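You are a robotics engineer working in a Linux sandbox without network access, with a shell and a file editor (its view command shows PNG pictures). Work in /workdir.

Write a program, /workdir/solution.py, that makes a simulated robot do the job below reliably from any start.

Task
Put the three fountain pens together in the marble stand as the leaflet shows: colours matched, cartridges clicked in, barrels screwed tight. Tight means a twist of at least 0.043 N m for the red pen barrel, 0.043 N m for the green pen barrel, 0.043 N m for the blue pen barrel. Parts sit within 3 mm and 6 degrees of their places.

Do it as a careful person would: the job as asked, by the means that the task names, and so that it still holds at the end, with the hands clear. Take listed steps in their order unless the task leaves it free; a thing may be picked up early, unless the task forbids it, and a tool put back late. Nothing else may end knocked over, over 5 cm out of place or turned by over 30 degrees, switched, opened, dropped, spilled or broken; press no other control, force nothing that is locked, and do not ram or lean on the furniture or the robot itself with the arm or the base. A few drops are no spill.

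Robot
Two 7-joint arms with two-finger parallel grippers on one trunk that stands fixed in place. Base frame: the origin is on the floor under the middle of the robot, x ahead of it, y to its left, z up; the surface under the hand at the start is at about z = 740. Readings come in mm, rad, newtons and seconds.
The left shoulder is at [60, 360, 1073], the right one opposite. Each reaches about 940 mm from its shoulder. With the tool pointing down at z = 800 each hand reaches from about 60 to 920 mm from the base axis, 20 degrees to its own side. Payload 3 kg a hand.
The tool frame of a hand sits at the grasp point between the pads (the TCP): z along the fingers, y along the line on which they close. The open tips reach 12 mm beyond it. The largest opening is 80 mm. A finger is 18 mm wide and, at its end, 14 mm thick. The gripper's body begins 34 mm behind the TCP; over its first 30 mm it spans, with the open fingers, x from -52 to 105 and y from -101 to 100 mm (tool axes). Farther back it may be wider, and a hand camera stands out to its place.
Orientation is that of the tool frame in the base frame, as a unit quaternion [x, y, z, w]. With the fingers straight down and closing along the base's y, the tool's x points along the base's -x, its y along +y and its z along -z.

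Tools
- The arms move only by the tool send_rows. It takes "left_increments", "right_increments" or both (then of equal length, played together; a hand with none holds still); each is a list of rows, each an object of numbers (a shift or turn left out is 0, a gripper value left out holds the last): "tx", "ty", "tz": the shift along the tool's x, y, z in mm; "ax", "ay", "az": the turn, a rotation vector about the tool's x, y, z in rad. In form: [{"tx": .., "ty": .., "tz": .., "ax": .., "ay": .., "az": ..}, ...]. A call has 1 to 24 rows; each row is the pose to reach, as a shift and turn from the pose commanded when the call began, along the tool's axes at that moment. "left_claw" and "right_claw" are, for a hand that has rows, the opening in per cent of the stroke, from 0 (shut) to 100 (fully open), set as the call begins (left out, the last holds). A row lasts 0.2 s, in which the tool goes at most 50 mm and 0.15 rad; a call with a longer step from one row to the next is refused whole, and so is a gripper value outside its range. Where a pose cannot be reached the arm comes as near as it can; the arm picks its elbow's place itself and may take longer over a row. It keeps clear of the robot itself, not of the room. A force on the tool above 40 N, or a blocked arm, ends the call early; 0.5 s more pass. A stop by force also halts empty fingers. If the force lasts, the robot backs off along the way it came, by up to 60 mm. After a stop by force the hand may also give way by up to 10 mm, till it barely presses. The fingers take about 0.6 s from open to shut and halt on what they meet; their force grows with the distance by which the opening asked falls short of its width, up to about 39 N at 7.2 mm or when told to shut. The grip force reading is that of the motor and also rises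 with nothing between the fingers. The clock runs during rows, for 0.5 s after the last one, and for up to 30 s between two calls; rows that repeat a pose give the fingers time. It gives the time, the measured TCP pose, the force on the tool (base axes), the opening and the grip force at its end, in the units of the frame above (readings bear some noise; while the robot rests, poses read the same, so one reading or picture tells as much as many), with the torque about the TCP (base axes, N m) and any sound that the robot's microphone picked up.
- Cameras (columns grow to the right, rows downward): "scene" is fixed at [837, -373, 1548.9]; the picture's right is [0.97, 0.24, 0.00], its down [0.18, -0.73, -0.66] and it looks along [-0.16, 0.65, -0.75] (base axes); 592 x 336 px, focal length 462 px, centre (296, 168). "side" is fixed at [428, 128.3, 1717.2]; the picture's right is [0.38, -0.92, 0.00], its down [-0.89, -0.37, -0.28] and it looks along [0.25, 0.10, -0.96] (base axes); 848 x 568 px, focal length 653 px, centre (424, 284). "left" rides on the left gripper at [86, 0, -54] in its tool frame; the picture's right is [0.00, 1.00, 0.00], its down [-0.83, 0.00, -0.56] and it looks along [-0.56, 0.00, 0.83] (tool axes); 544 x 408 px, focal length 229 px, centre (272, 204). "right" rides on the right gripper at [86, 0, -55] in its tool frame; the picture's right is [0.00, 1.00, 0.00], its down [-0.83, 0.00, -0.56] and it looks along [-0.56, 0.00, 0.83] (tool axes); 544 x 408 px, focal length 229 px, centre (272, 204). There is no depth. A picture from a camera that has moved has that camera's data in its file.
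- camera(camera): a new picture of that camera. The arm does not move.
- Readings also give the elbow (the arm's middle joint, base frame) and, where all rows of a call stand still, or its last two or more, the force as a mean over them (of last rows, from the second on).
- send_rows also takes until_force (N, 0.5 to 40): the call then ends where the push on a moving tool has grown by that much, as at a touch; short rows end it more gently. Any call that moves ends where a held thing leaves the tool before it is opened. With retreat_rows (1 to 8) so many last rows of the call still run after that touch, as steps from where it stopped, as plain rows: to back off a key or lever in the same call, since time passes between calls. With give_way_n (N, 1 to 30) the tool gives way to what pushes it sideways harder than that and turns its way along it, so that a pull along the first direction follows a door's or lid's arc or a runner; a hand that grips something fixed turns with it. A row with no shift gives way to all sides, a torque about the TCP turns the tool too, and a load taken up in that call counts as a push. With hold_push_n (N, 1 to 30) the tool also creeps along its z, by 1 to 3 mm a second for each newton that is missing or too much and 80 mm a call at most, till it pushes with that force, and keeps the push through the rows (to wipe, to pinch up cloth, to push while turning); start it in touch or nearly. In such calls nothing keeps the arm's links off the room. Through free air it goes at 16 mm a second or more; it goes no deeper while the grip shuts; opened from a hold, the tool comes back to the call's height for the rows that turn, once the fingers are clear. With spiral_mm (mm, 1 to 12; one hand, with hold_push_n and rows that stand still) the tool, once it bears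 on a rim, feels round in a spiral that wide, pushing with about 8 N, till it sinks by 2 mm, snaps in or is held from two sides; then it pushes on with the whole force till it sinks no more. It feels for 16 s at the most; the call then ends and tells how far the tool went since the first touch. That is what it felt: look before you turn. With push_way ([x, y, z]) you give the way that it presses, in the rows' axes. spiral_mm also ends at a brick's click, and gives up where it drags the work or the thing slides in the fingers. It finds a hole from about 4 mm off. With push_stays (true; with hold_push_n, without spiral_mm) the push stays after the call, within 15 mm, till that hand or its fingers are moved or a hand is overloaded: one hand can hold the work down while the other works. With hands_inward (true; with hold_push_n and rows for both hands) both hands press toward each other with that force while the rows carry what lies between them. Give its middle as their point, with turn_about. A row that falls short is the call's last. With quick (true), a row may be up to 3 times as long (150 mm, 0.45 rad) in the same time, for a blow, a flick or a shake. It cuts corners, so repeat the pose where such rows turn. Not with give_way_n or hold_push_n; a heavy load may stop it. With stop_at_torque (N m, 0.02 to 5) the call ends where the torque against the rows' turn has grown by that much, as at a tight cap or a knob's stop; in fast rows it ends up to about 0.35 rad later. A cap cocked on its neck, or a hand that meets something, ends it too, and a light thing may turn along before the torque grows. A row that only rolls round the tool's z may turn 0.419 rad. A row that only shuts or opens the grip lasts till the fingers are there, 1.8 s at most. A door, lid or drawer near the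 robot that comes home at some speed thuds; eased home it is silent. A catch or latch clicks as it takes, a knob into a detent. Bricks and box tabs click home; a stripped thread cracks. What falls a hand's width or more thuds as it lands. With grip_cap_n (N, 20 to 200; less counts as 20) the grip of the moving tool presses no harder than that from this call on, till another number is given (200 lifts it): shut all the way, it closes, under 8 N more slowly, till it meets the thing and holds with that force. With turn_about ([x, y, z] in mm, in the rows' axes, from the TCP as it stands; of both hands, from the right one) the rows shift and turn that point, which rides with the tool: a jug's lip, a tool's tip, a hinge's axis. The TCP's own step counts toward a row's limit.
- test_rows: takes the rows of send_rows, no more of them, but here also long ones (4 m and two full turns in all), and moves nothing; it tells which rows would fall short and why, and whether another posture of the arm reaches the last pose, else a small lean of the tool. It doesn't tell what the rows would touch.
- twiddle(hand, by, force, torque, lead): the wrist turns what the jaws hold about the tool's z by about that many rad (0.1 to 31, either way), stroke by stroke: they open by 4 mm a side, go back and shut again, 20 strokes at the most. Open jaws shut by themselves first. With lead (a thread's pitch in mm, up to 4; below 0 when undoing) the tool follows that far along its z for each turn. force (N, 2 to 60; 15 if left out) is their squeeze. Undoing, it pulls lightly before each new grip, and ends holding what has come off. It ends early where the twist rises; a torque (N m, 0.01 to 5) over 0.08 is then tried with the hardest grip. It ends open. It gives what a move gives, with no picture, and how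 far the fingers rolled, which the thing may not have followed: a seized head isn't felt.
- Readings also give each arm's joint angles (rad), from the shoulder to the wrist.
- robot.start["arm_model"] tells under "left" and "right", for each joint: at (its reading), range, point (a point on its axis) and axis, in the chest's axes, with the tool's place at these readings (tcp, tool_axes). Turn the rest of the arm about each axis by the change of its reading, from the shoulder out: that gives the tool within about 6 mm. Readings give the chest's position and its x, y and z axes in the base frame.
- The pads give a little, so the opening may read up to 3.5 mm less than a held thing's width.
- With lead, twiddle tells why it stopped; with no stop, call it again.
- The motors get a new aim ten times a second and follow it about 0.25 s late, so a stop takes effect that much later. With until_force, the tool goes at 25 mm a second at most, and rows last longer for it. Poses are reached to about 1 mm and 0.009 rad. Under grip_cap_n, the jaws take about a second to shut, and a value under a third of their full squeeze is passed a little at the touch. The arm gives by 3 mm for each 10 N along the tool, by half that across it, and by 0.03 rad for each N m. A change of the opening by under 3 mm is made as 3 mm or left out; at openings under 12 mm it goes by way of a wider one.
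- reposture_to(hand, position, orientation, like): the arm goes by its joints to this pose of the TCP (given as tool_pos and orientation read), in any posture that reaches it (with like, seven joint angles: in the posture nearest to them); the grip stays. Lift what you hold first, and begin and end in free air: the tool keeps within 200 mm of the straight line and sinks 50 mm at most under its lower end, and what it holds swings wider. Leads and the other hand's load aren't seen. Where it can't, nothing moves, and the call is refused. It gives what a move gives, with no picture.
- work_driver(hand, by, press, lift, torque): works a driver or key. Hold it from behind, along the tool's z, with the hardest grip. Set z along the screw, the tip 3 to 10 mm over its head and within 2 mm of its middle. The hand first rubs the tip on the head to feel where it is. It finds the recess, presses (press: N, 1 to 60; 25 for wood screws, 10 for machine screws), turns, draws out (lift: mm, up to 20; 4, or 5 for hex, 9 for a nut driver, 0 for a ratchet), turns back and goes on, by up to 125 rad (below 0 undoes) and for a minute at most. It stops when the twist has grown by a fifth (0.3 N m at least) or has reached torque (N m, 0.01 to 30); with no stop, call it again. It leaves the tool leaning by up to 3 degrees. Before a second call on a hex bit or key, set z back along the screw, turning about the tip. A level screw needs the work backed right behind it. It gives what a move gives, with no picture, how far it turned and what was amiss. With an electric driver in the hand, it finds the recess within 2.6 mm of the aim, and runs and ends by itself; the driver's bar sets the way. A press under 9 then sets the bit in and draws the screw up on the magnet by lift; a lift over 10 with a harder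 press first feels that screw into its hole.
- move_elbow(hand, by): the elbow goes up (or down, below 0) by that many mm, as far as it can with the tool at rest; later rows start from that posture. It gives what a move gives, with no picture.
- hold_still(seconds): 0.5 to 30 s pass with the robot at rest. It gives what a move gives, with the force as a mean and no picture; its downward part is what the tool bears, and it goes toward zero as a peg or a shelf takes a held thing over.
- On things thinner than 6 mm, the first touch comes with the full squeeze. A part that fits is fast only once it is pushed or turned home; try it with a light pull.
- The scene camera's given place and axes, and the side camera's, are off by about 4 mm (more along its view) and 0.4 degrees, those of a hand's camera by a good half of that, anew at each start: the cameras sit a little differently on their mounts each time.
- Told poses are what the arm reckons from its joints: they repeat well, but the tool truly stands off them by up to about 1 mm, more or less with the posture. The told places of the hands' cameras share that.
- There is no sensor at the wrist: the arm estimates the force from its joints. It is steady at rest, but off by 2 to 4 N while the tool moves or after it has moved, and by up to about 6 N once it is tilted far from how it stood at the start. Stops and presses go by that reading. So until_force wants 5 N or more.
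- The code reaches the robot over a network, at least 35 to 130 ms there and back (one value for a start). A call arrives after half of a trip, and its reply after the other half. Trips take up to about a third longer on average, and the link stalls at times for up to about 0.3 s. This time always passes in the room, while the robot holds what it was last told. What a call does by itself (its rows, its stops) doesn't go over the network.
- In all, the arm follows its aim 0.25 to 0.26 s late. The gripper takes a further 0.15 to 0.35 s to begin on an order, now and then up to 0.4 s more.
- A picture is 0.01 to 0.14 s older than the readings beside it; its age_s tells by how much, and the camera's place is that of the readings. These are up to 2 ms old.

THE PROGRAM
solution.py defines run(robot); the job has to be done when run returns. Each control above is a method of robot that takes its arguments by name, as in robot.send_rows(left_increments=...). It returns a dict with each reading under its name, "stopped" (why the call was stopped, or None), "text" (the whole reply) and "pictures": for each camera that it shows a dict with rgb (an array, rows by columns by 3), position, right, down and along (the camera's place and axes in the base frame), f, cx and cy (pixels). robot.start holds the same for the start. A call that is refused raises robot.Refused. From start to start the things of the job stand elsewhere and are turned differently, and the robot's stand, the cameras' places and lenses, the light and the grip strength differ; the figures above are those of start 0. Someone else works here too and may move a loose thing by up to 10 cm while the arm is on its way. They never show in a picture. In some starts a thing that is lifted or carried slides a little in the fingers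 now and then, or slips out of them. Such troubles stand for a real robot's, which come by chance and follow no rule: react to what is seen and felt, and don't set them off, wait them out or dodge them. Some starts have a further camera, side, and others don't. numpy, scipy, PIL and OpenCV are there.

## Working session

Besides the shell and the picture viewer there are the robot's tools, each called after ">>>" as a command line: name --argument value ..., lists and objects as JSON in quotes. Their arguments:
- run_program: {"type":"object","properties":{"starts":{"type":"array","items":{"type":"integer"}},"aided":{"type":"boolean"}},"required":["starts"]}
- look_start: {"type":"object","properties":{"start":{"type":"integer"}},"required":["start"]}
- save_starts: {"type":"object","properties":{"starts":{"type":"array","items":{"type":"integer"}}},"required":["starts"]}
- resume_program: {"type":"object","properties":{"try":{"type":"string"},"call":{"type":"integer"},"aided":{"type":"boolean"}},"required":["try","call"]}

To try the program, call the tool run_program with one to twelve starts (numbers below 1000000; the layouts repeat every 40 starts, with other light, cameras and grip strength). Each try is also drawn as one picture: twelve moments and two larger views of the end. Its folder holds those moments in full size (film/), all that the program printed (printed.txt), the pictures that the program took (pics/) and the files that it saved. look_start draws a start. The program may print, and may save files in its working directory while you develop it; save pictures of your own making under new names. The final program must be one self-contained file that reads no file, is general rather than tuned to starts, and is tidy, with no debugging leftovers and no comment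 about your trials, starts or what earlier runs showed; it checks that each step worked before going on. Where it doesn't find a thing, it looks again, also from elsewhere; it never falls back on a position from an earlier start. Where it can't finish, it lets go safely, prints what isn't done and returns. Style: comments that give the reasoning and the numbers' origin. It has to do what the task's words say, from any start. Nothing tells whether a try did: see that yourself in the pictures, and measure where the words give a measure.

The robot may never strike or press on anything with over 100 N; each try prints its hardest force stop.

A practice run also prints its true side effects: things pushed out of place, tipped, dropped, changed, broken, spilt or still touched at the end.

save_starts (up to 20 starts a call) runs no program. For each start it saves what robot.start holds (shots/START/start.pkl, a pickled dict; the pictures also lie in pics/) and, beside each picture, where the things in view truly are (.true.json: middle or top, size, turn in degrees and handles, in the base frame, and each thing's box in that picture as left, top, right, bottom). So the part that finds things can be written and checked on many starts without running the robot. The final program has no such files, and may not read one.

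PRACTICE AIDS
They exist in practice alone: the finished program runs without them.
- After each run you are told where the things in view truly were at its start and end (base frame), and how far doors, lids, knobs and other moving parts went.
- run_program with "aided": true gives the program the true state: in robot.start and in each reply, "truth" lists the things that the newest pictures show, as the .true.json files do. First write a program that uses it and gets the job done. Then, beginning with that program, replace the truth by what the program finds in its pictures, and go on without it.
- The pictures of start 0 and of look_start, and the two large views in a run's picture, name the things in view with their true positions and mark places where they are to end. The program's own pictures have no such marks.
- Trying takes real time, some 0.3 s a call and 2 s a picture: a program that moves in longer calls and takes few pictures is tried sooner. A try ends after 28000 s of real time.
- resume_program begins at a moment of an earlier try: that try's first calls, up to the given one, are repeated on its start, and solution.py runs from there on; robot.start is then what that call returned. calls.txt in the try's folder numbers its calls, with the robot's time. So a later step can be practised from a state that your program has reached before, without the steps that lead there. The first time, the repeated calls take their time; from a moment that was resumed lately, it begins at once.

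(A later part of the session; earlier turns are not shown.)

```bash
cd /workdir; d=$(ls -d runs/* | tail -1); cat $d/printed.txt | cut -c1-260 | sed 's/err \[0. 0. 0.\] ang \[0. 0. 0.\]//'
```

```text
 139.8 go left at [743.3 318.6 891.4] err [0.3 0.1 3.4] ang [-0.   -0.34 -0.  ] F [-0.3, 1.1, 9.2] M [0.04, 0.06, 0.05] w 13.9 40.9 []
      TRUE barrel [743.0, 318.0, 863.0] -160.0 0 [819.0, 907.0] sect -104.0 [766.0, 828.0] rel 56.0 elbow [309.0, 344.0, 1282.9] q [0.068, 0.616, -0.009, 1.66, 0.007, 0.862, 0.056]
 140.8 turn left at [744.  318.7 891.2]  F [-1.7, 0.7, 17.9] M [-0.05, 0.1, 0.18] w 13.9 41.1 []
      TRUE barrel [744.0, 318.0, 863.0] 177.0 1 [819.0, 907.0] sect -104.0 [766.0, 828.0] rel 79.0 elbow [310.0, 354.1, 1282.9] q [0.003, 0.616, 0.065, 1.665, -0.044, 0.846, -0.311]
 141.8 turn left at [744.4 318.2 891. ]  F [-0.4, 0.6, 19.4] M [-0.2, 0.0, 0.16] w 13.9 41.1 []
      TRUE barrel [744.0, 318.0, 863.0] 154.0 1 [819.0, 907.0] sect -104.0 [766.0, 828.0] rel 102.0 elbow [311.2, 363.1, 1281.9] q [-0.059, 0.623, 0.14, 1.656, -0.101, 0.86, -0.677]
 142.8 turn left at [744.6 317.9 890.8]  F [-2.8, -0.6, 22.3] M [-0.04, 0.06, 0.02] w 13.9 40.5 []
      TRUE barrel [744.0, 317.0, 863.0] 130.0 1 [819.0, 907.0] sect -105.0 [766.0, 828.0] rel 125.0 elbow [311.9, 372.9, 1279.9] q [-0.122, 0.634, 0.213, 1.651, -0.159, 0.869, -1.049]
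 143.8 turn left at [744.3 318.4 890.8]  F [-2.5, 0.5, 17.9] M [0.07, 0.2, 0.15] w 13.9 41.3 []
      TRUE barrel [744.0, 318.0, 863.0] 108.0 1 [819.0, 907.0] sect -105.0 [766.0, 828.0] rel 147.0 elbow [312.0, 382.8, 1278.9] q [-0.183, 0.641, 0.286, 1.651, -0.216, 0.874, -1.41]
 145.2 go left at [741.3 319.1 881.9] err [ -1.7   0.6 -11.9] ang [-0.16  0.16 -0.16] F [0.8, -0.8, -0.7] M [0.06, 0.05, 0.11] w 23.9 0.0 []
 147.9 travel left at [742.9 318.2 891.2] err [-0.1 -0.3  0.2] ang [ 0.   -0.   -0.11] F [-0.6, -0.5, -0.3] M [0.16, -0.13, 0.0] w 23.9 0.0 []
        q [0.06 0.62 0.   1.66 0.   0.87 0.06] e 0.0 got [ 0.06  0.62 -0.    1.66  0.    0.87  0.06] elbow [308.9, 344.0, 1283.1]
 149.1 go left at [742.9 318.2 891.4] err [-0.1 -0.3  0.4] ang [ 0.   -0.   -0.11] F [-0.5, -0.4, 0.1] M [0.15, -0.12, 0.0] w 13.9 41.1 []
      TRUE barrel [743.0, 318.0, 863.0] 110.0 0 [819.0, 907.0] sect -101.0 [766.0, 828.0] rel 149.0 elbow [308.9, 344.0, 1283.1] q [0.063, 0.616, -0.003, 1.658, 0.003, 0.867, 0.056]
 150.1 turn left at [744.5 318.2 890.9]  F [-2.1, -0.4, 17.0] M [0.05, -0.03, 0.09] w 13.9 41.0 []
      TRUE barrel [744.0, 318.0, 863.0] 87.0 1 [818.0, 907.0] sect -103.0 [766.0, 828.0] rel 170.0 elbow [310.0, 354.1, 1283.0] q [0.002, 0.62, 0.068, 1.66, -0.049, 0.853, -0.305]
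 151.1 turn left at [745.5 318.  890.6]  F [-3.9, -0.5, 19.2] M [-0.06, 0.1, 0.1] w 13.9 41.1 []
      TRUE barrel [745.0, 317.0, 863.0] 64.0 2 [818.0, 907.0] sect -103.0 [766.0, 828.0] rel 193.0 elbow [312.1, 364.0, 1281.0] q [-0.063, 0.628, 0.145, 1.648, -0.103, 0.869, -0.681]
 152.1 turn left at [744.6 317.1 890.6]  F [-3.3, 0.0, 22.6] M [-0.07, 0.25, 0.06] w 13.9 40.6 []
      TRUE barrel [744.0, 317.0, 863.0] 41.0 1 [818.0, 907.0] sect -104.0 [766.0, 828.0] rel 215.0 elbow [311.8, 373.0, 1280.2] q [-0.122, 0.632, 0.215, 1.653, -0.166, 0.866, -1.04]
 153.0 turn left at [745.  317.6 890.4]  F [-2.4, -0.7, 18.4] M [-0.01, 0.32, 0.13] w 13.9 41.1 []
      TRUE barrel [745.0, 317.0, 862.0] 18.0 1 [818.0, 907.0] sect -104.0 [766.0, 828.0] rel 238.0 elbow [313.1, 384.1, 1278.1] q [-0.185, 0.646, 0.29, 1.642, -0.218, 0.885, -1.412]
 154.4 go left at [740.9 319.2 881.4] err [ -2.1   0.7 -12. ] ang [ 0.49 -0.01 -0.  ] F [0.7, 0.0, -1.0] M [0.0, -0.05, 0.05] w 23.9 0.1 []
 157.2 travel left at [742.9 318.1 890.9] err [-0.1 -0.4 -0.1] ang [ 0.    0.23 -0.11] F [0.0, -0.1, -0.3] M [0.07, -0.16, 0.12] w 23.9 0.1 []
        q [ 0.06  0.62 -0.    1.66  0.    0.87  0.06] e 0.0 got [0.06 0.62 0.   1.66 0.   0.87 0.06] elbow [309.9, 344.9, 1283.2]
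 158.2 go left at [742.9 318.2 890.9] err [-0.1 -0.3 -0.1] ang [ 0.    0.23 -0.23] F [-0.2, 0.0, -0.2] M [0.07, -0.18, 0.13] w 13.9 40.4 []
      TRUE barrel [743.0, 318.0, 863.0] 20.0 1 [819.0, 907.0] sect -102.0 [766.0, 828.0] rel 238.0 elbow [309.9, 344.9, 1283.2] q [0.061, 0.618, 0.0, 1.653, 0.0, 0.873, 0.058]
 159.2 turn left at [744.9 318.3 890.5]  F [-0.4, -0.5, 14.7] M [-0.07, 0.08, 0.14] w 13.9 41.1 []
      TRUE barrel [745.0, 318.0, 862.0] -4.0 1 [818.0, 907.0] sect -103.0 [766.0, 828.0] rel 261.0 elbow [310.9, 354.0, 1282.1] q [-0.002, 0.623, 0.072, 1.653, -0.054, 0.864, -0.309]
 160.1 turn left at [744.8 317.6 890.3]  F [-1.8, 0.5, 21.5] M [0.01, 0.06, 0.16] w 13.9 41.1 []
      TRUE barrel [745.0, 317.0, 862.0] -26.0 1 [818.0, 907.0] sect -103.0 [766.0, 828.0] rel 283.0 elbow [312.0, 364.0, 1281.0] q [-0.063, 0.627, 0.145, 1.651, -0.11, 0.864, -0.668]
 161.1 turn left at [745.3 317.4 890.2]  F [-2.7, -0.4, 21.4] M [-0.08, 0.23, 0.09] w 13.9 41.4 []
      TRUE barrel [745.0, 317.0, 862.0] -49.0 2 [818.0, 906.0] sect -104.0 [766.0, 828.0] rel 305.0 elbow [313.2, 373.9, 1279.0] q [-0.126, 0.639, 0.22, 1.642, -0.164, 0.88, -1.042]
 162.1 turn left at [744.8 317.7 890.1]  F [-4.7, -0.7, 20.2] M [0.03, 0.25, 0.14] w 13.9 40.9 []
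      TRUE barrel [745.0, 317.0, 862.0] -72.0 1 [818.0, 906.0] sect -104.0 [766.0, 828.0] rel 328.0 elbow [313.0, 383.0, 1278.1] q [-0.183, 0.646, 0.29, 1.644, -0.227, 0.881, -1.403]
 163.5 go left at [741.2 319.2 881.2] err [ -1.8   0.7 -11.9] ang [0. 0. 0.] F [1.3, 0.1, -1.1] M [0.0, 0.13, 0.15] w 23.9 0.0 []
 166.3 travel left at [743.  318.8 891.1] err [0.  0.3 0.1] ang [-0.11 -0.11  0.  ] F [-0.4, -0.1, -0.3] M [0.09, -0.07, 0.14] w 23.9 0.0 []
        q [0.06 0.62 0.   1.66 0.   0.87 0.06] e 0.0 got [0.06 0.61 0.   1.66 0.   0.87 0.06] elbow [309.0, 345.0, 1282.8]
 167.4 go left at [742.9 318.8 890.9] err [-0.1  0.3 -0.1] ang [-0.11  0.   -0.11] F [-0.5, -0.2, -0.4] M [0.1, -0.09, 0.15] w 13.9 41.2 []
      TRUE barrel [743.0, 318.0, 862.0] -76.0 0 [818.0, 906.0] sect -108.0 [766.0, 828.0] rel 328.0 elbow [309.0, 345.9, 1283.0] q [0.058, 0.616, 0.003, 1.66, -0.002, 0.866, 0.059]
 168.4 turn left at [745.4 318.4 890.5]  F [-0.5, -0.2, 15.8] M [-0.1, 0.03, 0.13] w 13.9 40.9 []
      TRUE barrel [745.0, 318.0, 862.0] -99.0 2 [818.0, 906.0] sect -109.0 [766.0, 828.0] rel 350.0 elbow [311.0, 354.9, 1281.2] q [-0.007, 0.623, 0.077, 1.651, -0.052, 0.864, -0.311]
 169.4 turn left at [745.2 318.  890.6]  F [-1.7, -1.1, 18.6] M [0.16, 0.08, 0.2] w 13.9 41.2 []
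      TRUE barrel [745.0, 317.0, 862.0] -122.0 2 [818.0, 906.0] sect -109.0 [766.0, 828.0] rel 13.0 elbow [312.0, 365.2, 1280.9] q [-0.07, 0.628, 0.15, 1.649, -0.106, 0.866, -0.674]
 170.4 turn left at [744.9 317.2 890.1]  F [-1.3, -1.0, 19.4] M [-0.06, 0.06, 0.13] w 13.9 41.1 []
      TRUE barrel [745.0, 317.0, 862.0] -145.0 2 [818.0, 906.0] sect -109.0 [766.0, 828.0] rel 36.0 elbow [311.9, 374.0, 1280.1] q [-0.127, 0.635, 0.222, 1.649, -0.168, 0.869, -1.038]
 171.3 turn left at [744.9 317.7 890. ]  F [-3.6, -0.6, 20.2] M [-0.09, 0.31, 0.1] w 13.9 41.1 []
      TRUE barrel [744.0, 317.0, 862.0] -168.0 1 [818.0, 906.0] sect -110.0 [766.0, 828.0] rel 58.0 elbow [313.1, 384.0, 1277.0] q [-0.188, 0.648, 0.293, 1.644, -0.227, 0.883, -1.407]
 172.7 go left at [741.  319.4 880.3] err [ -2.    0.9 -12.7] ang [0. 0. 0.] F [0.6, 0.0, -0.2] M [0.05, -0.01, 0.04] w 23.9 0.2 []
 175.5 travel left at [742.9 318.3 890.8] err [-0.1 -0.2 -0.2] ang [-0.11  0.    0.34] F [0.5, 0.3, 0.2] M [0.02, 0.05, 0.16] w 23.9 0.1 []
        q [0.06 0.62 0.   1.66 0.   0.87 0.06] e 0.0 got [ 0.06  0.62  0.    1.66 -0.    0.87  0.07] elbow [310.0, 345.1, 1283.0]
 176.7 go left at [742.9 318.3 890.8] err [-0.1 -0.2 -0.2] ang [0.   0.   0.23] F [0.6, 0.2, 0.2] M [0.03, 0.07, 0.16] w 13.9 41.2 []
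      TRUE barrel [743.0, 318.0, 862.0] -167.0 0 [818.0, 906.0] sect -107.0 [766.0, 828.0] rel 60.0 elbow [310.0, 345.1, 1283.0] q [0.056, 0.616, 0.005, 1.658, -0.003, 0.867, 0.066]
 177.7 turn left at [745.  318.4 890.1]  F [0.1, 0.8, 15.2] M [-0.1, 0.01, 0.22] w 13.9 40.9 []
      TRUE barrel [745.0, 318.0, 862.0] 170.0 1 [818.0, 906.0] sect -110.0 [766.0, 828.0] rel 80.0 elbow [311.1, 355.1, 1282.0] q [-0.007, 0.621, 0.079, 1.655, -0.059, 0.859, -0.309]
 178.7 turn left at [745.3 317.6 890. ]  F [-1.8, 0.3, 19.3] M [0.03, 0.1, 0.11] w 13.9 40.9 []
      TRUE barrel [745.0, 317.0, 862.0] 148.0 2 [818.0, 906.0] sect -110.0 [766.0, 828.0] rel 102.0 elbow [312.0, 365.0, 1280.8] q [-0.068, 0.628, 0.152, 1.651, -0.115, 0.864, -0.67]
 179.7 turn left at [745.1 317.7 889.8]  F [-1.8, -1.4, 19.8] M [-0.09, 0.29, 0.22] w 13.9 41.5 []
      TRUE barrel [745.0, 317.0, 862.0] 125.0 1 [818.0, 906.0] sect -111.0 [766.0, 828.0] rel 124.0 elbow [312.9, 374.9, 1279.0] q [-0.133, 0.635, 0.227, 1.649, -0.169, 0.869, -1.044]
 180.6 turn left at [744.9 317.9 889.7]  F [-3.1, 0.2, 19.8] M [-0.03, 0.44, 0.19] w 13.9 40.8 []
      TRUE barrel [745.0, 317.0, 862.0] 102.0 1 [818.0, 906.0] sect -111.0 [766.0, 828.0] rel 147.0 elbow [314.1, 385.0, 1276.8] q [-0.192, 0.649, 0.298, 1.644, -0.225, 0.881, -1.405]
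 182.0 go left at [741.1 319.  880.7] err [ -1.9   0.5 -12. ] ang [0.33 0.16 0.  ] F [0.0, 0.3, 0.8] M [0.0, 0.13, 0.16] w 23.9 0.0 []
 184.8 travel left at [743.1 318.  890.8] err [ 0.1 -0.5 -0.2] ang [-0.11 -0.    0.23] F [0.5, 1.0, -0.7] M [-0.08, -0.02, 0.18] w 23.9 0.0 []
        q [0.06 0.62 0.   1.66 0.   0.87 0.06] e 0.0 got [ 0.05  0.62  0.01  1.66 -0.    0.87  0.07] elbow [310.1, 345.9, 1283.0]
 185.9 go left at [743.  318.1 890.6] err [ 0.  -0.4 -0.4] ang [-0.11  0.11  0.23] F [0.9, 1.1, -0.2] M [-0.08, 0.01, 0.2] w 14.1 41.2 []
      TRUE barrel [743.0, 318.0, 862.0] 104.0 1 [818.0, 906.0] sect -109.0 [766.0, 828.0] rel 147.0 elbow [310.1, 345.9, 1283.0] q [0.054, 0.618, 0.007, 1.656, -0.003, 0.869, 0.066]
 186.9 turn left at [744.8 318.2 890.5]  F [-0.7, 0.7, 15.7] M [-0.19, 0.03, 0.12] w 14.1 40.7 []
      TRUE barrel [745.0, 318.0, 862.0] 81.0 1 [818.0, 906.0] sect -112.0 [766.0, 828.0] rel 167.0 elbow [311.0, 356.0, 1282.1] q [-0.009, 0.621, 0.08, 1.655, -0.058, 0.859, -0.305]
 187.9 turn left at [745.1 317.7 890.3]  F [-1.4, 0.9, 19.3] M [0.07, 0.01, 0.15] w 14.1 41.0 []
      TRUE barrel [745.0, 317.0, 862.0] 58.0 1 [817.0, 906.0] sect -112.0 [766.0, 828.0] rel 190.0 elbow [312.0, 364.9, 1280.9] q [-0.072, 0.628, 0.155, 1.651, -0.113, 0.864, -0.674]
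 189.0 turn left at [745.7 317.6 889.9]  F [-0.4, -0.8, 20.0] M [0.02, -0.01, 0.16] w 13.9 40.7 []
      TRUE barrel [745.0, 317.0, 862.0] 36.0 2 [817.0, 906.0] sect -112.0 [766.0, 828.0] rel 212.0 elbow [313.0, 374.9, 1278.9] q [-0.131, 0.639, 0.225, 1.646, -0.173, 0.871, -1.035]
 190.2 turn left at [744.7 318.2 889.8]  F [-2.3, 0.3, 18.5] M [0.01, 0.15, 0.24] w 13.9 40.3 []
      TRUE barrel [745.0, 317.0, 861.0] 13.0 1 [817.0, 906.0] sect -113.0 [766.0, 828.0] rel 234.0 elbow [312.9, 385.1, 1278.0] q [-0.192, 0.646, 0.297, 1.649, -0.232, 0.876, -1.401]
 191.6 go left at [741.6 318.8 880.5] err [ -1.4   0.3 -12.3] ang [-0.08  0.41 -0.  ] F [0.2, -0.3, 0.4] M [0.03, 0.01, 0.03] w 23.9 0.1 []
 194.3 travel left at [743.2 318.8 891.1] err [0.2 0.3 0.1] ang [-0.11  0.23  0.11] F [1.1, 0.0, -0.2] M [-0.06, 0.02, 0.08] w 23.9 0.0 []
        q [ 0.06  0.62 -0.    1.66  0.    0.87  0.06] e 0.0 got [ 0.05  0.62  0.01  1.66 -0.    0.87  0.06] elbow [310.0, 346.0, 1282.9]
 195.5 go left at [743.4 318.9 891.3] err [0.4 0.4 0.3] ang [-0.11  0.23  0.11] F [0.7, 0.5, 0.4] M [-0.05, -0.04, 0.07] w 13.9 40.7 []
      TRUE barrel [743.0, 318.0, 862.0] 13.0 0 [818.0, 906.0] sect -112.0 [766.0, 828.0] rel 235.0 elbow [310.0, 346.0, 1282.9] q [0.052, 0.618, 0.009, 1.653, -0.005, 0.874, 0.065]
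```

```bash
cd /workdir; ls; ls dev runs; cat dev/kin.py dev/lib0.py; cat solution.py | tail -80
```

```text
dev
pics
runs
shots
solution.py
start0
dev:
a.png
common.py
kin.py
lib0.py
m.png
m0.png
m1.png
mont.py
ortho.py

runs:
003_start1
004_start1
005_start1
006_start1
007_start1
008_start1
009_start1
import numpy as np
from scipy.spatial.transform import Rotation as Rot
def rodr(a,t):
    K=np.array([[0,-a[2],a[1]],[a[2],0,-a[0]],[-a[1],a[0],0]])
    return np.eye(3)+np.sin(t)*K+(1-np.cos(t))*K@K
class Kin:
    def __init__(s,start,h):
        m=start['arm_model'][h]; c=np.array(start['chest position']); A=np.array(start['chest axes']).T
        s.at=np.array(m['at']); s.rng=np.array(m['range'])
        s.pt=np.array(m['point'])@A.T+c; s.ax=np.array(m['axis'])@A.T; s.ax/=np.linalg.norm(s.ax,axis=1)[:,None]
        s.tcp=A@np.array(m['tcp'])+c; s.R=Rot.from_matrix(A@np.array(m['tool_axes']).T).as_matrix()
    def fk(s,q):
        R=np.eye(3); t=np.zeros(3); P=[];Z=[]
        for i in range(7):
            p=R@s.pt[i]+t; z=R@s.ax[i]; P.append(p); Z.append(z)
            Q=rodr(z,q[i]-s.at[i]); R=Q@R; t=Q@(t-p)+p
        return R@s.tcp+t,R@s.R,np.array(P),np.array(Z)
    def ik(s,p,R,q0,margin=0.06,it=60):
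        q=np.array(q0,float)
        for k in range(it):
            x,Q,P,Z=s.fk(q)
            e=np.r_[p-x,200*Rot.from_matrix(R@Q.T).as_rotvec()]
            n=np.linalg.norm(e)
            if n<0.3: break
            J=np.vstack([np.cross(Z,x-P).T,200*Z.T])
            dq=J.T@np.linalg.solve(J@J.T+np.eye(6)*(10+n*3),e)
            dq*=min(1,0.4/np.abs(dq).max())
            q=np.clip(q+dq,s.rng[:,0]+margin,s.rng[:,1]-margin)
        return q,n
    def posture(s,p,R,q0):
        q=np.array(q0,float)
        for k in range(80):
            x,Q,P,Z=s.fk(q)
            e=np.r_[p-x,200*Rot.from_matrix(R@Q.T).as_rotvec()]
            n=np.linalg.norm(e)
            J=np.vstack([np.cross(Z,x-P).T,200*Z.T])
            w=30 if k<50 else 0
            J=np.vstack([J,w*np.eye(7)[2]]); e=np.r_[e,-w*q[2]]
            dq=np.linalg.solve(J.T@J+np.eye(7)*(10+n*3),J.T@e)
            dq*=min(1,0.3/max(1e-9,np.abs(dq).max()))
            q=np.clip(q+dq,s.rng[:,0]+.06,s.rng[:,1]-.06)
        return q,n
import numpy as np, cv2, pickle, time
from scipy.spatial.transform import Rotation as Rot
def Rz(a): return Rot.from_rotvec([0,0,a]).as_matrix()
def Ry(a): return Rot.from_rotvec([0,a,0]).as_matrix()
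def Rx(a): return Rot.from_rotvec([a,0,0]).as_matrix()
def frame(z,x):
    z=np.array(z,float);x=np.array(x,float);return np.array([x,np.cross(z,x),z]).T
DOWN=np.diag([-1.,1,-1])
KEYS=('tx','ty','tz','ax','ay','az')
class Bot:
    def __init__(s,robot):
        s.r=robot; s.last=robot.start; s.n=0
        s.cmd={h:s.pose(h) for h in('left','right')}
    def pose(s,h):
        return np.array(s.last[h+'_tool_pos'],float),Rot.from_quat(s.last[h+'_orientation']).as_matrix()
    def extra(s,r):
        return [l for l in r['text'].split('\n') if not l.startswith(('left_','right_','chest','time','left joints','right joints'))]
    def took(s,r,h=None,reset=False):
        s.last=r
        if reset:
            s.cmd[h]=s.pose(h)
        return r
    def say(s,h,what=''):
        r=s.last; q,Q=s.pose(h); p,R=s.cmd[h]
        print('%6.1f'%r['time'],what,h,'at',q.round(1),'err',(q-p).round(2),'ang',np.degrees(Rot.from_matrix(Q@R.T).as_rotvec()).round(2),'F',r[h+'_force'],'M',r[h+'_moment'],'w',r[h+'_grip_width'],r[h+'_grip_force'],s.extra(r))
    def go(s,h,p=None,R=None,claw=None,step=45,astep=0.14,hold=0,**kw):
        if p is None: p=s.cmd[h][0]
        p=np.array(p,float)
        while True:
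            p0,R0=s.cmd[h]
            if R is None: R=R0
            d=R0.T@(p-p0); w=Rot.from_matrix(R0.T@R).as_rotvec()
            n=max(1,int(np.ceil(max(np.linalg.norm(d)/step,np.linalg.norm(w)/astep))))
            m=min(n,24-hold)
            rows=[dict(zip(KEYS,map(float,np.r_[d,w]*(i+1)/n))) for i in range(m)]
            rows+= [rows[-1]]*hold
            a={h+'_increments':rows}; a.update(kw)
            if claw is not None: a[h+'_claw']=claw
            r=s.took(s.r.send_rows(**a))
            s.cmd[h]=(p0+R0@d*m/n,R0@Rot.from_rotvec(w*m/n).as_matrix())
            s.say(h,'go')
            if r['stopped'] or 'hold_push_n' in kw: s.cmd[h]=s.pose(h)
            if m==n or r['stopped']: return r
    def look(s,cam,name=None):
        r=s.r.camera(camera=cam)
        p=r['pictures'][cam]
        s.n+=1
        pickle.dump(dict(pic=p,last={k:v for k,v in s.last.items() if k!='pictures'},truth=r.get('truth')),open('v%02d_%s.pkl'%(s.n,name or cam),'wb'))
        return r
def truth(r):
    return {x['name']:x for x in r['truth']}
def travel(b,h,p,R=None,seg=0.9):
    K=Kin(b.r.start,h); p=np.array(p,float)
    p0,R0=b.cmd[h]
    if R is None: R=R0
    w=Rot.from_matrix(R@R0.T).as_rotvec()
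    n=max(1,int(np.ceil(np.linalg.norm(w)/seg)))
    q=np.array(b.last[h+'_joint angles'])
    for i in range(1,n+1):
        pi=p0+(p-p0)*i/n; Ri=Rot.from_rotvec(w*i/n).as_matrix()@R0
        q,e=K.posture(pi,Ri,q)
        r=b.took(b.r.reposture_to(hand=h,position=[float(v) for v in pi],orientation=[float(v) for v in Rot.from_matrix(Ri).as_quat()],like=[float(v) for v in q]))
        b.cmd[h]=(pi,Ri); b.say(h,'travel')
        print('        q',q.round(2),'e %.1f'%e,'got',np.round(r[h+'_joint angles'],2),'elbow',r[h+'_elbow'])
        if r['stopped']: raise SystemExit
def grip(b,h,mm,**kw):
    return b.go(h,claw=mm/0.8,**kw)
def fine(b,h,p,R=None,n=3):
    p=np.array(p,float)
    for k in range(n):
        q,Q=b.pose(h); c,C=b.cmd[h]
        if np.abs(q-p).max()<0.3: break
        b.go(h,c+(p-q)*(0.8 if np.abs(q-p).max()<1.5 else 1))
        s.r=robot; s.last=robot.start; s.n=0
        s.cmd={h:s.pose(h) for h in('left','right')}
    def pose(s,h):
        return np.array(s.last[h+'_tool_pos'],float),Rot.from_quat(s.last[h+'_orientation']).as_matrix()
    def extra(s,r):
        return [l for l in r['text'].split('\n') if not l.startswith(('left_','right_','chest','time','left joints','right joints'))]
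    def took(s,r,h=None,reset=False):
        s.last=r
        if reset:
            s.cmd[h]=s.pose(h)
        return r
    def say(s,h,what=''):
        r=s.last; q,Q=s.pose(h); p,R=s.cmd[h]
        print('%6.1f'%r['time'],what,h,'at',q.round(1),'err',(q-p).round(2),'ang',np.degrees(Rot.from_matrix(Q@R.T).as_rotvec()).round(2),'F',r[h+'_force'],'M',r[h+'_moment'],'w',r[h+'_grip_width'],r[h+'_grip_force'],s.extra(r))
    def go(s,h,p=None,R=None,claw=None,step=45,astep=0.14,hold=0,**kw):
        if p is None: p=s.cmd[h][0]
        p=np.array(p,float)
        while True:
            p0,R0=s.cmd[h]
            if R is None: R=R0
            d=R0.T@(p-p0); w=Rot.from_matrix(R0.T@R).as_rotvec()
            n=max(1,int(np.ceil(max(np.linalg.norm(d)/step,np.linalg.norm(w)/astep))))
            m=min(n,24-hold)
            rows=[dict(zip(KEYS,map(float,np.r_[d,w]*(i+1)/n))) for i in range(m)]
            rows+= [rows[-1]]*hold
            a={h+'_increments':rows}; a.update(kw)
            if claw is not None: a[h+'_claw']=claw
            r=s.took(s.r.send_rows(**a))
            s.cmd[h]=(p0+R0@d*m/n,R0@Rot.from_rotvec(w*m/n).as_matrix())
            s.say(h,'go')
            if r['stopped'] or 'hold_push_n' in kw: s.cmd[h]=s.pose(h)
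            if m==n or r['stopped']: return r
    def look(s,cam,name=None):
        r=s.r.camera(camera=cam)
        p=r['pictures'][cam]
        s.n+=1
        pickle.dump(dict(pic=p,last={k:v for k,v in s.last.items() if k!='pictures'},truth=r.get('truth')),open('v%02d_%s.pkl'%(s.n,name or cam),'wb'))
        return r
def truth(r):
    return {x['name']:x for x in r['truth']}
def travel(b,h,p,R=None,seg=0.9):
    K=Kin(b.r.start,h); p=np.array(p,float)
    p0,R0=b.cmd[h]
    if R is None: R=R0
    w=Rot.from_matrix(R@R0.T).as_rotvec()
    n=max(1,int(np.ceil(np.linalg.norm(w)/seg)))
    q=np.array(b.last[h+'_joint angles'])
    for i in range(1,n+1):
        pi=p0+(p-p0)*i/n; Ri=Rot.from_rotvec(w*i/n).as_matrix()@R0
        q,e=K.posture(pi,Ri,q)
        r=b.took(b.r.reposture_to(hand=h,position=[float(v) for v in pi],orientation=[float(v) for v in Rot.from_matrix(Ri).as_quat()],like=[float(v) for v in q]))
        b.cmd[h]=(pi,Ri); b.say(h,'travel')
        print('        q',q.round(2),'e %.1f'%e,'got',np.round(r[h+'_joint angles'],2),'elbow',r[h+'_elbow'])
        if r['stopped']: raise SystemExit
def grip(b,h,mm,**kw):
    return b.go(h,claw=mm/0.8,**kw)
def fine(b,h,p,R=None,n=3):
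    p=np.array(p,float)
    for k in range(n):
        q,Q=b.pose(h); c,C=b.cmd[h]
        if np.abs(q-p).max()<0.3: break
        b.go(h,c+(p-q)*(0.8 if np.abs(q-p).max()<1.5 else 1))
def tr(b):
    T=truth(b.last); B=T['blue pen barrel']; N=T['blue nib section']
    print('      TRUE barrel',B['centre'],B['yaw'],B['tilt'],B['foot_top_z'],'sect',N['yaw'],N['foot_top_z'],'rel',(N['yaw']-B['yaw'])%360,'elbow',b.last['left_elbow'],'q',b.last['left_joint angles'])
def run(robot):
    b=Bot(robot)
    b.look('left')
    S=np.array([743.0,318.5,891.])
    b.go('left',S+[0,0,-3],DOWN); tr(b)
    for k in range(6):
        for j in range(4):
            p,R=b.cmd['left']
            r=b.took(robot.send_rows(left_increments=[dict(az=0.4*(i+1)/2) for i in range(2)],hold_push_n=20),'left',True)
            b.say('left','turn'); tr(b)
        p,R=b.pose('left'); 
        b.go('left',[S[0],S[1],p[2]+3],claw=24/0.8,hold=3)
        travel(b,'left',[S[0],S[1],891],DOWN,seg=3)
        grip(b,'left',0); tr(b)
    b.look('left')
```

```bash
cd /workdir; cat dev/common.py dev/mont.py dev/ortho.py; ls shots/0 shots/0/pics; cat shots/0/pics/*left.true.json | head -150
```

```text
import json,glob,pickle,numpy as np,cv2
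def load(s):
    st=pickle.load(open(f'/workdir/shots/{s}/start.pkl','rb'))
    T={}
    for f in glob.glob(f'/workdir/shots/{s}/pics/*.true.json'):
        for t in json.load(open(f))['things']:
            T[t['name']]=t
    return st,T
import sys,cv2,numpy as np,pickle
def rd(f):
    if f.endswith('.pkl'):
        d=pickle.load(open(f,'rb')); return np.ascontiguousarray((d['pic'] if 'pic' in d else d)['rgb'][...,::-1])
    return cv2.imread(f)
def mont(fs,out,cols=3,scale=1.0,crop=None):
    ims=[]
    for f in fs:
        im=rd(f)
        if crop: im=im[crop[1]:crop[3],crop[0]:crop[2]]
        im=cv2.resize(im,None,fx=scale,fy=scale,interpolation=cv2.INTER_CUBIC)
        cv2.putText(im,f.split('/')[-1],(4,16),0,0.5,(0,255,255),1)
        ims.append(im)
    h=max(i.shape[0] for i in ims); w=max(i.shape[1] for i in ims)
    ims=[cv2.copyMakeBorder(i,0,h-i.shape[0],0,w-i.shape[1],0) for i in ims]
    while len(ims)%cols: ims.append(np.zeros_like(ims[0]))
    cv2.imwrite(out,np.vstack([np.hstack(ims[i:i+cols]) for i in range(0,len(ims),cols)]))
if __name__=='__main__':
    crop=None
    a=sys.argv[1:]
    cols=int(a[0]); sc=float(a[1]); a=a[2:]
    if ',' in a[0]: crop=list(map(int,a[0].split(','))); a=a[1:]
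    mont(a,'/workdir/dev/m.png',cols,sc,crop)
import sys,cv2,numpy as np,pickle
def proj(p,X):
    d=X-np.array(p['position']); z=d@np.array(p['along'])
    return np.stack([p['cx']+p['f']*(d@np.array(p['right']))/z,p['cy']+p['f']*(d@np.array(p['down']))/z],-1)
def ortho(p,o,u,v,ur,vr,res=0.1,grid=5):
    us=np.arange(*ur,res); vs=np.arange(*vr,res)
    X=np.array(o)+us[None,:,None]*np.array(u)+vs[:,None,None]*np.array(v)
    uv=proj(p,X).astype(np.float32)
    im=cv2.remap(p['rgb'],uv[...,0]-0.5,uv[...,1]-0.5,cv2.INTER_CUBIC)[...,::-1].copy()
    for a in range(int(np.ceil(ur[0]/grid))*grid,int(ur[1]),grid):
        x=int((a-ur[0])/res); cv2.line(im,(x,0),(x,12),(0,255,255),1); cv2.putText(im,str(a),(x+2,24),0,0.4,(0,255,255))
        for b in range(int(np.ceil(vr[0]/grid))*grid,int(vr[1]),grid):
            cv2.circle(im,(x,int((b-vr[0])/res)),1,(255,255,255),-1)
    for a in range(int(np.ceil(vr[0]/grid))*grid,int(vr[1]),grid):
        y=int((a-vr[0])/res); cv2.line(im,(0,y),(12,y),(0,255,255),1); cv2.putText(im,str(a),(14,y+4),0,0.4,(0,255,255))
    return im
def L(f): return pickle.load(open(f,'rb'))['pic']
shots/0:
pics
start.pkl

shots/0/pics:
000_left.json
000_left.png
000_left.true.json
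000_right.json
000_right.png
000_right.true.json
000_scene.json
000_scene.png
000_scene.true.json
000_side.json
000_side.png
000_side.true.json
{"time_s": 0.0, "things": [{"name": "marble pen stand", "centre": [797.0, 98.0, 771.0], "size": [200.0, 60.0, 62.0], "yaw": 96.0, "tilt": 0, "foot_top_z": [740.0, 802.0], "box": [153, 247, 241, 283]}, {"name": "red nib section", "centre": [732.0, 311.0, 761.0], "size": [15.0, 15.0, 62.0], "yaw": -104.0, "tilt": 90, "foot_top_z": [754.0, 769.0], "box": [282, 235, 293, 257]}, {"name": "green nib section", "centre": [756.0, 408.0, 761.0], "size": [15.0, 15.0, 62.0], "yaw": -104.0, "tilt": 90, "foot_top_z": [754.0, 769.0], "box": [324, 244, 337, 264]}, {"name": "blue nib section", "centre": [744.0, 359.0, 761.0], "size": [15.0, 15.0, 62.0], "yaw": -104.0, "tilt": 90, "foot_top_z": [754.0, 769.0], "box": [304, 240, 315, 260]}, {"name": "red ink cartridge", "centre": [666.0, 93.0, 775.0], "size": [7.0, 7.0, 60.0], "yaw": -178.0, "tilt": 0, "foot_top_z": [745.0, 805.0], "box": [171, 219, 183, 237]}, {"name": "red pen barrel", "centre": [718.0, 44.0, 805.0], "size": [15.0, 15.0, 88.0], "yaw": -178.0, "tilt": 0, "foot_top_z": [761.0, 849.0], "box": [142, 237, 167, 276]}, {"name": "green ink cartridge", "centre": [668.0, 43.0, 775.0], "size": [7.0, 7.0, 60.0], "yaw": -178.0, "tilt": 0, "foot_top_z": [745.0, 805.0], "box": [144, 220, 158, 238]}, {"name": "green pen barrel", "centre": [714.0, 144.0, 805.0], "size": [15.0, 15.0, 88.0], "yaw": -178.0, "tilt": 0, "foot_top_z": [761.0, 849.0], "box": [197, 236, 214, 274]}, {"name": "blue ink cartridge", "centre": [664.0, 143.0, 775.0], "size": [7.0, 7.0, 60.0], "yaw": -178.0, "tilt": 0, "foot_top_z": [745.0, 805.0], "box": [198, 219, 208, 236]}, {"name": "blue pen barrel", "centre": [716.0, 94.0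, 805.0], "size": [15.0, 15.0, 88.0], "yaw": -178.0, "tilt": 0, "foot_top_z": [761.0, 849.0], "box": [169, 237, 190, 275]}, {"name": "shop door lever", "centre": [389.0, 572.0, 1021.0], "handles": [[358.0, 494.0, 1022.0]], "moves": "turns", "axis": [0.0, -1.0, 0.0], "pivot": [428.0, 552.0, 1020.0], "now": -0.0, "shut_open": [0.0, 40.0]}, {"name": "dispenser cheek", "centre": [670.0, -225.0, 766.0], "size": [14.0, 54.0, 52.0], "yaw": -97.0, "tilt": 0, "foot_top_z": [740.0, 792.0], "box": [0, 205, 41, 240]}, {"name": "dispenser cheek", "centre": [705.0, -165.0, 766.0], "size": [14.0, 54.0, 52.0], "yaw": -83.0, "tilt": 0, "foot_top_z": [740.0, 792.0], "box": [41, 219, 79, 253]}, {"name": "spindle knob", "centre": [670.0, -320.0, 756.0], "size": [38.0, 38.0, 33.0], "yaw": -180.0, "tilt": 0, "foot_top_z": [740.0, 773.0]}, {"name": "tape rail", "centre": [800.0, -200.0, 752.0], "size": [90.0, 14.0, 24.0], "yaw": -95.0, "tilt": 0, "foot_top_z": [740.0, 763.0], "box": [45, 257, 94, 270]}, {"name": "tape spindle", "centre": [670.0, -420.0, 809.0], "size": [38.0, 38.0, 138.0], "yaw": -180.0, "tilt": 0, "foot_top_z": [740.0, 878.0]}]}
```

View /workdir/start0/pics/000_side.png

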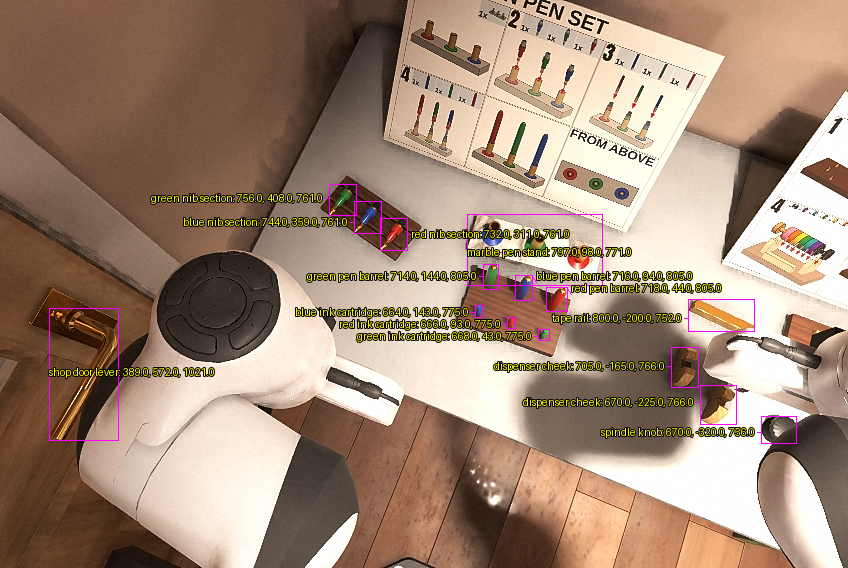

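```bash
cd /workdir; tail -30 runs/009_start1/printed.txt | cut -c1-420; tail -5 runs/009_start1/calls.txt; ls runs/009_start1
```

```text
 175.5 travel left at [742.9 318.3 890.8] err [-0.1 -0.2 -0.2] ang [-0.11  0.    0.34] F [0.5, 0.3, 0.2] M [0.02, 0.05, 0.16] w 23.9 0.1 []
        q [0.06 0.62 0.   1.66 0.   0.87 0.06] e 0.0 got [ 0.06  0.62  0.    1.66 -0.    0.87  0.07] elbow [310.0, 345.1, 1283.0]
 176.7 go left at [742.9 318.3 890.8] err [-0.1 -0.2 -0.2] ang [0.   0.   0.23] F [0.6, 0.2, 0.2] M [0.03, 0.07, 0.16] w 13.9 41.2 []
      TRUE barrel [743.0, 318.0, 862.0] -167.0 0 [818.0, 906.0] sect -107.0 [766.0, 828.0] rel 60.0 elbow [310.0, 345.1, 1283.0] q [0.056, 0.616, 0.005, 1.658, -0.003, 0.867, 0.066]
 177.7 turn left at [745.  318.4 890.1] err [0. 0. 0.] ang [0. 0. 0.] F [0.1, 0.8, 15.2] M [-0.1, 0.01, 0.22] w 13.9 40.9 []
      TRUE barrel [745.0, 318.0, 862.0] 170.0 1 [818.0, 906.0] sect -110.0 [766.0, 828.0] rel 80.0 elbow [311.1, 355.1, 1282.0] q [-0.007, 0.621, 0.079, 1.655, -0.059, 0.859, -0.309]
 178.7 turn left at [745.3 317.6 890. ] err [0. 0. 0.] ang [0. 0. 0.] F [-1.8, 0.3, 19.3] M [0.03, 0.1, 0.11] w 13.9 40.9 []
      TRUE barrel [745.0, 317.0, 862.0] 148.0 2 [818.0, 906.0] sect -110.0 [766.0, 828.0] rel 102.0 elbow [312.0, 365.0, 1280.8] q [-0.068, 0.628, 0.152, 1.651, -0.115, 0.864, -0.67]
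 179.7 turn left at [745.1 317.7 889.8] err [0. 0. 0.] ang [0. 0. 0.] F [-1.8, -1.4, 19.8] M [-0.09, 0.29, 0.22] w 13.9 41.5 []
      TRUE barrel [745.0, 317.0, 862.0] 125.0 1 [818.0, 906.0] sect -111.0 [766.0, 828.0] rel 124.0 elbow [312.9, 374.9, 1279.0] q [-0.133, 0.635, 0.227, 1.649, -0.169, 0.869, -1.044]
 180.6 turn left at [744.9 317.9 889.7] err [0. 0. 0.] ang [0. 0. 0.] F [-3.1, 0.2, 19.8] M [-0.03, 0.44, 0.19] w 13.9 40.8 []
      TRUE barrel [745.0, 317.0, 862.0] 102.0 1 [818.0, 906.0] sect -111.0 [766.0, 828.0] rel 147.0 elbow [314.1, 385.0, 1276.8] q [-0.192, 0.649, 0.298, 1.644, -0.225, 0.881, -1.405]
 182.0 go left at [741.1 319.  880.7] err [ -1.9   0.5 -12. ] ang [0.33 0.16 0.  ] F [0.0, 0.3, 0.8] M [0.0, 0.13, 0.16] w 23.9 0.0 []
 184.8 travel left at [743.1 318.  890.8] err [ 0.1 -0.5 -0.2] ang [-0.11 -0.    0.23] F [0.5, 1.0, -0.7] M [-0.08, -0.02, 0.18] w 23.9 0.0 []
        q [0.06 0.62 0.   1.66 0.   0.87 0.06] e 0.0 got [ 0.05  0.62  0.01  1.66 -0.    0.87  0.07] elbow [310.1, 345.9, 1283.0]
 185.9 go left at [743.  318.1 890.6] err [ 0.  -0.4 -0.4] ang [-0.11  0.11  0.23] F [0.9, 1.1, -0.2] M [-0.08, 0.01, 0.2] w 14.1 41.2 []
      TRUE barrel [743.0, 318.0, 862.0] 104.0 1 [818.0, 906.0] sect -109.0 [766.0, 828.0] rel 147.0 elbow [310.1, 345.9, 1283.0] q [0.054, 0.618, 0.007, 1.656, -0.003, 0.869, 0.066]
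 186.9 turn left at [744.8 318.2 890.5] err [0. 0. 0.] ang [0. 0. 0.] F [-0.7, 0.7, 15.7] M [-0.19, 0.03, 0.12] w 14.1 40.7 []
      TRUE barrel [745.0, 318.0, 862.0] 81.0 1 [818.0, 906.0] sect -112.0 [766.0, 828.0] rel 167.0 elbow [311.0, 356.0, 1282.1] q [-0.009, 0.621, 0.08, 1.655, -0.058, 0.859, -0.305]
 187.9 turn left at [745.1 317.7 890.3] err [0. 0. 0.] ang [0. 0. 0.] F [-1.4, 0.9, 19.3] M [0.07, 0.01, 0.15] w 14.1 41.0 []
      TRUE barrel [745.0, 317.0, 862.0] 58.0 1 [817.0, 906.0] sect -112.0 [766.0, 828.0] rel 190.0 elbow [312.0, 364.9, 1280.9] q [-0.072, 0.628, 0.155, 1.651, -0.113, 0.864, -0.674]
 189.0 turn left at [745.7 317.6 889.9] err [0. 0. 0.] ang [0. 0. 0.] F [-0.4, -0.8, 20.0] M [0.02, -0.01, 0.16] w 13.9 40.7 []
      TRUE barrel [745.0, 317.0, 862.0] 36.0 2 [817.0, 906.0] sect -112.0 [766.0, 828.0] rel 212.0 elbow [313.0, 374.9, 1278.9] q [-0.131, 0.639, 0.225, 1.646, -0.173, 0.871, -1.035]
 190.2 turn left at [744.7 318.2 889.8] err [0. 0. 0.] ang [0. 0. 0.] F [-2.3, 0.3, 18.5] M [0.01, 0.15, 0.24] w 13.9 40.3 []
      TRUE barrel [745.0, 317.0, 861.0] 13.0 1 [817.0, 906.0] sect -113.0 [766.0, 828.0] rel 234.0 elbow [312.9, 385.1, 1278.0] q [-0.192, 0.646, 0.297, 1.649, -0.232, 0.876, -1.401]
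 191.6 go left at [741.6 318.8 880.5] err [ -1.4   0.3 -12.3] ang [-0.08  0.41 -0.  ] F [0.2, -0.3, 0.4] M [0.03, 0.01, 0.03] w 23.9 0.1 []
 194.3 travel left at [743.2 318.8 891.1] err [0.2 0.3 0.1] ang [-0.11  0.23  0.11] F [1.1, 0.0, -0.2] M [-0.06, 0.02, 0.08] w 23.9 0.0 []
        q [ 0.06  0.62 -0.    1.66  0.    0.87  0.06] e 0.0 got [ 0.05  0.62  0.01  1.66 -0.    0.87  0.06] elbow [310.0, 346.0, 1282.9]
 195.5 go left at [743.4 318.9 891.3] err [0.4 0.4 0.3] ang [-0.11  0.23  0.11] F [0.7, 0.5, 0.4] M [-0.05, -0.04, 0.07] w 13.9 40.7 []
      TRUE barrel [743.0, 318.0, 862.0] 13.0 0 [818.0, 906.0] sect -112.0 [766.0, 828.0] rel 235.0 elbow [310.0, 346.0, 1282.9] q [0.052, 0.618, 0.009, 1.653, -0.005, 0.874, 0.065]
195 190.2 s send_rows
196 191.6 s send_rows
197 194.3 s reposture_to
198 195.5 s send_rows
199 195.6 s camera
calls.txt
film
film.png
pics
printed.txt
solution.py
v01_left.pkl
v02_left.pkl
```

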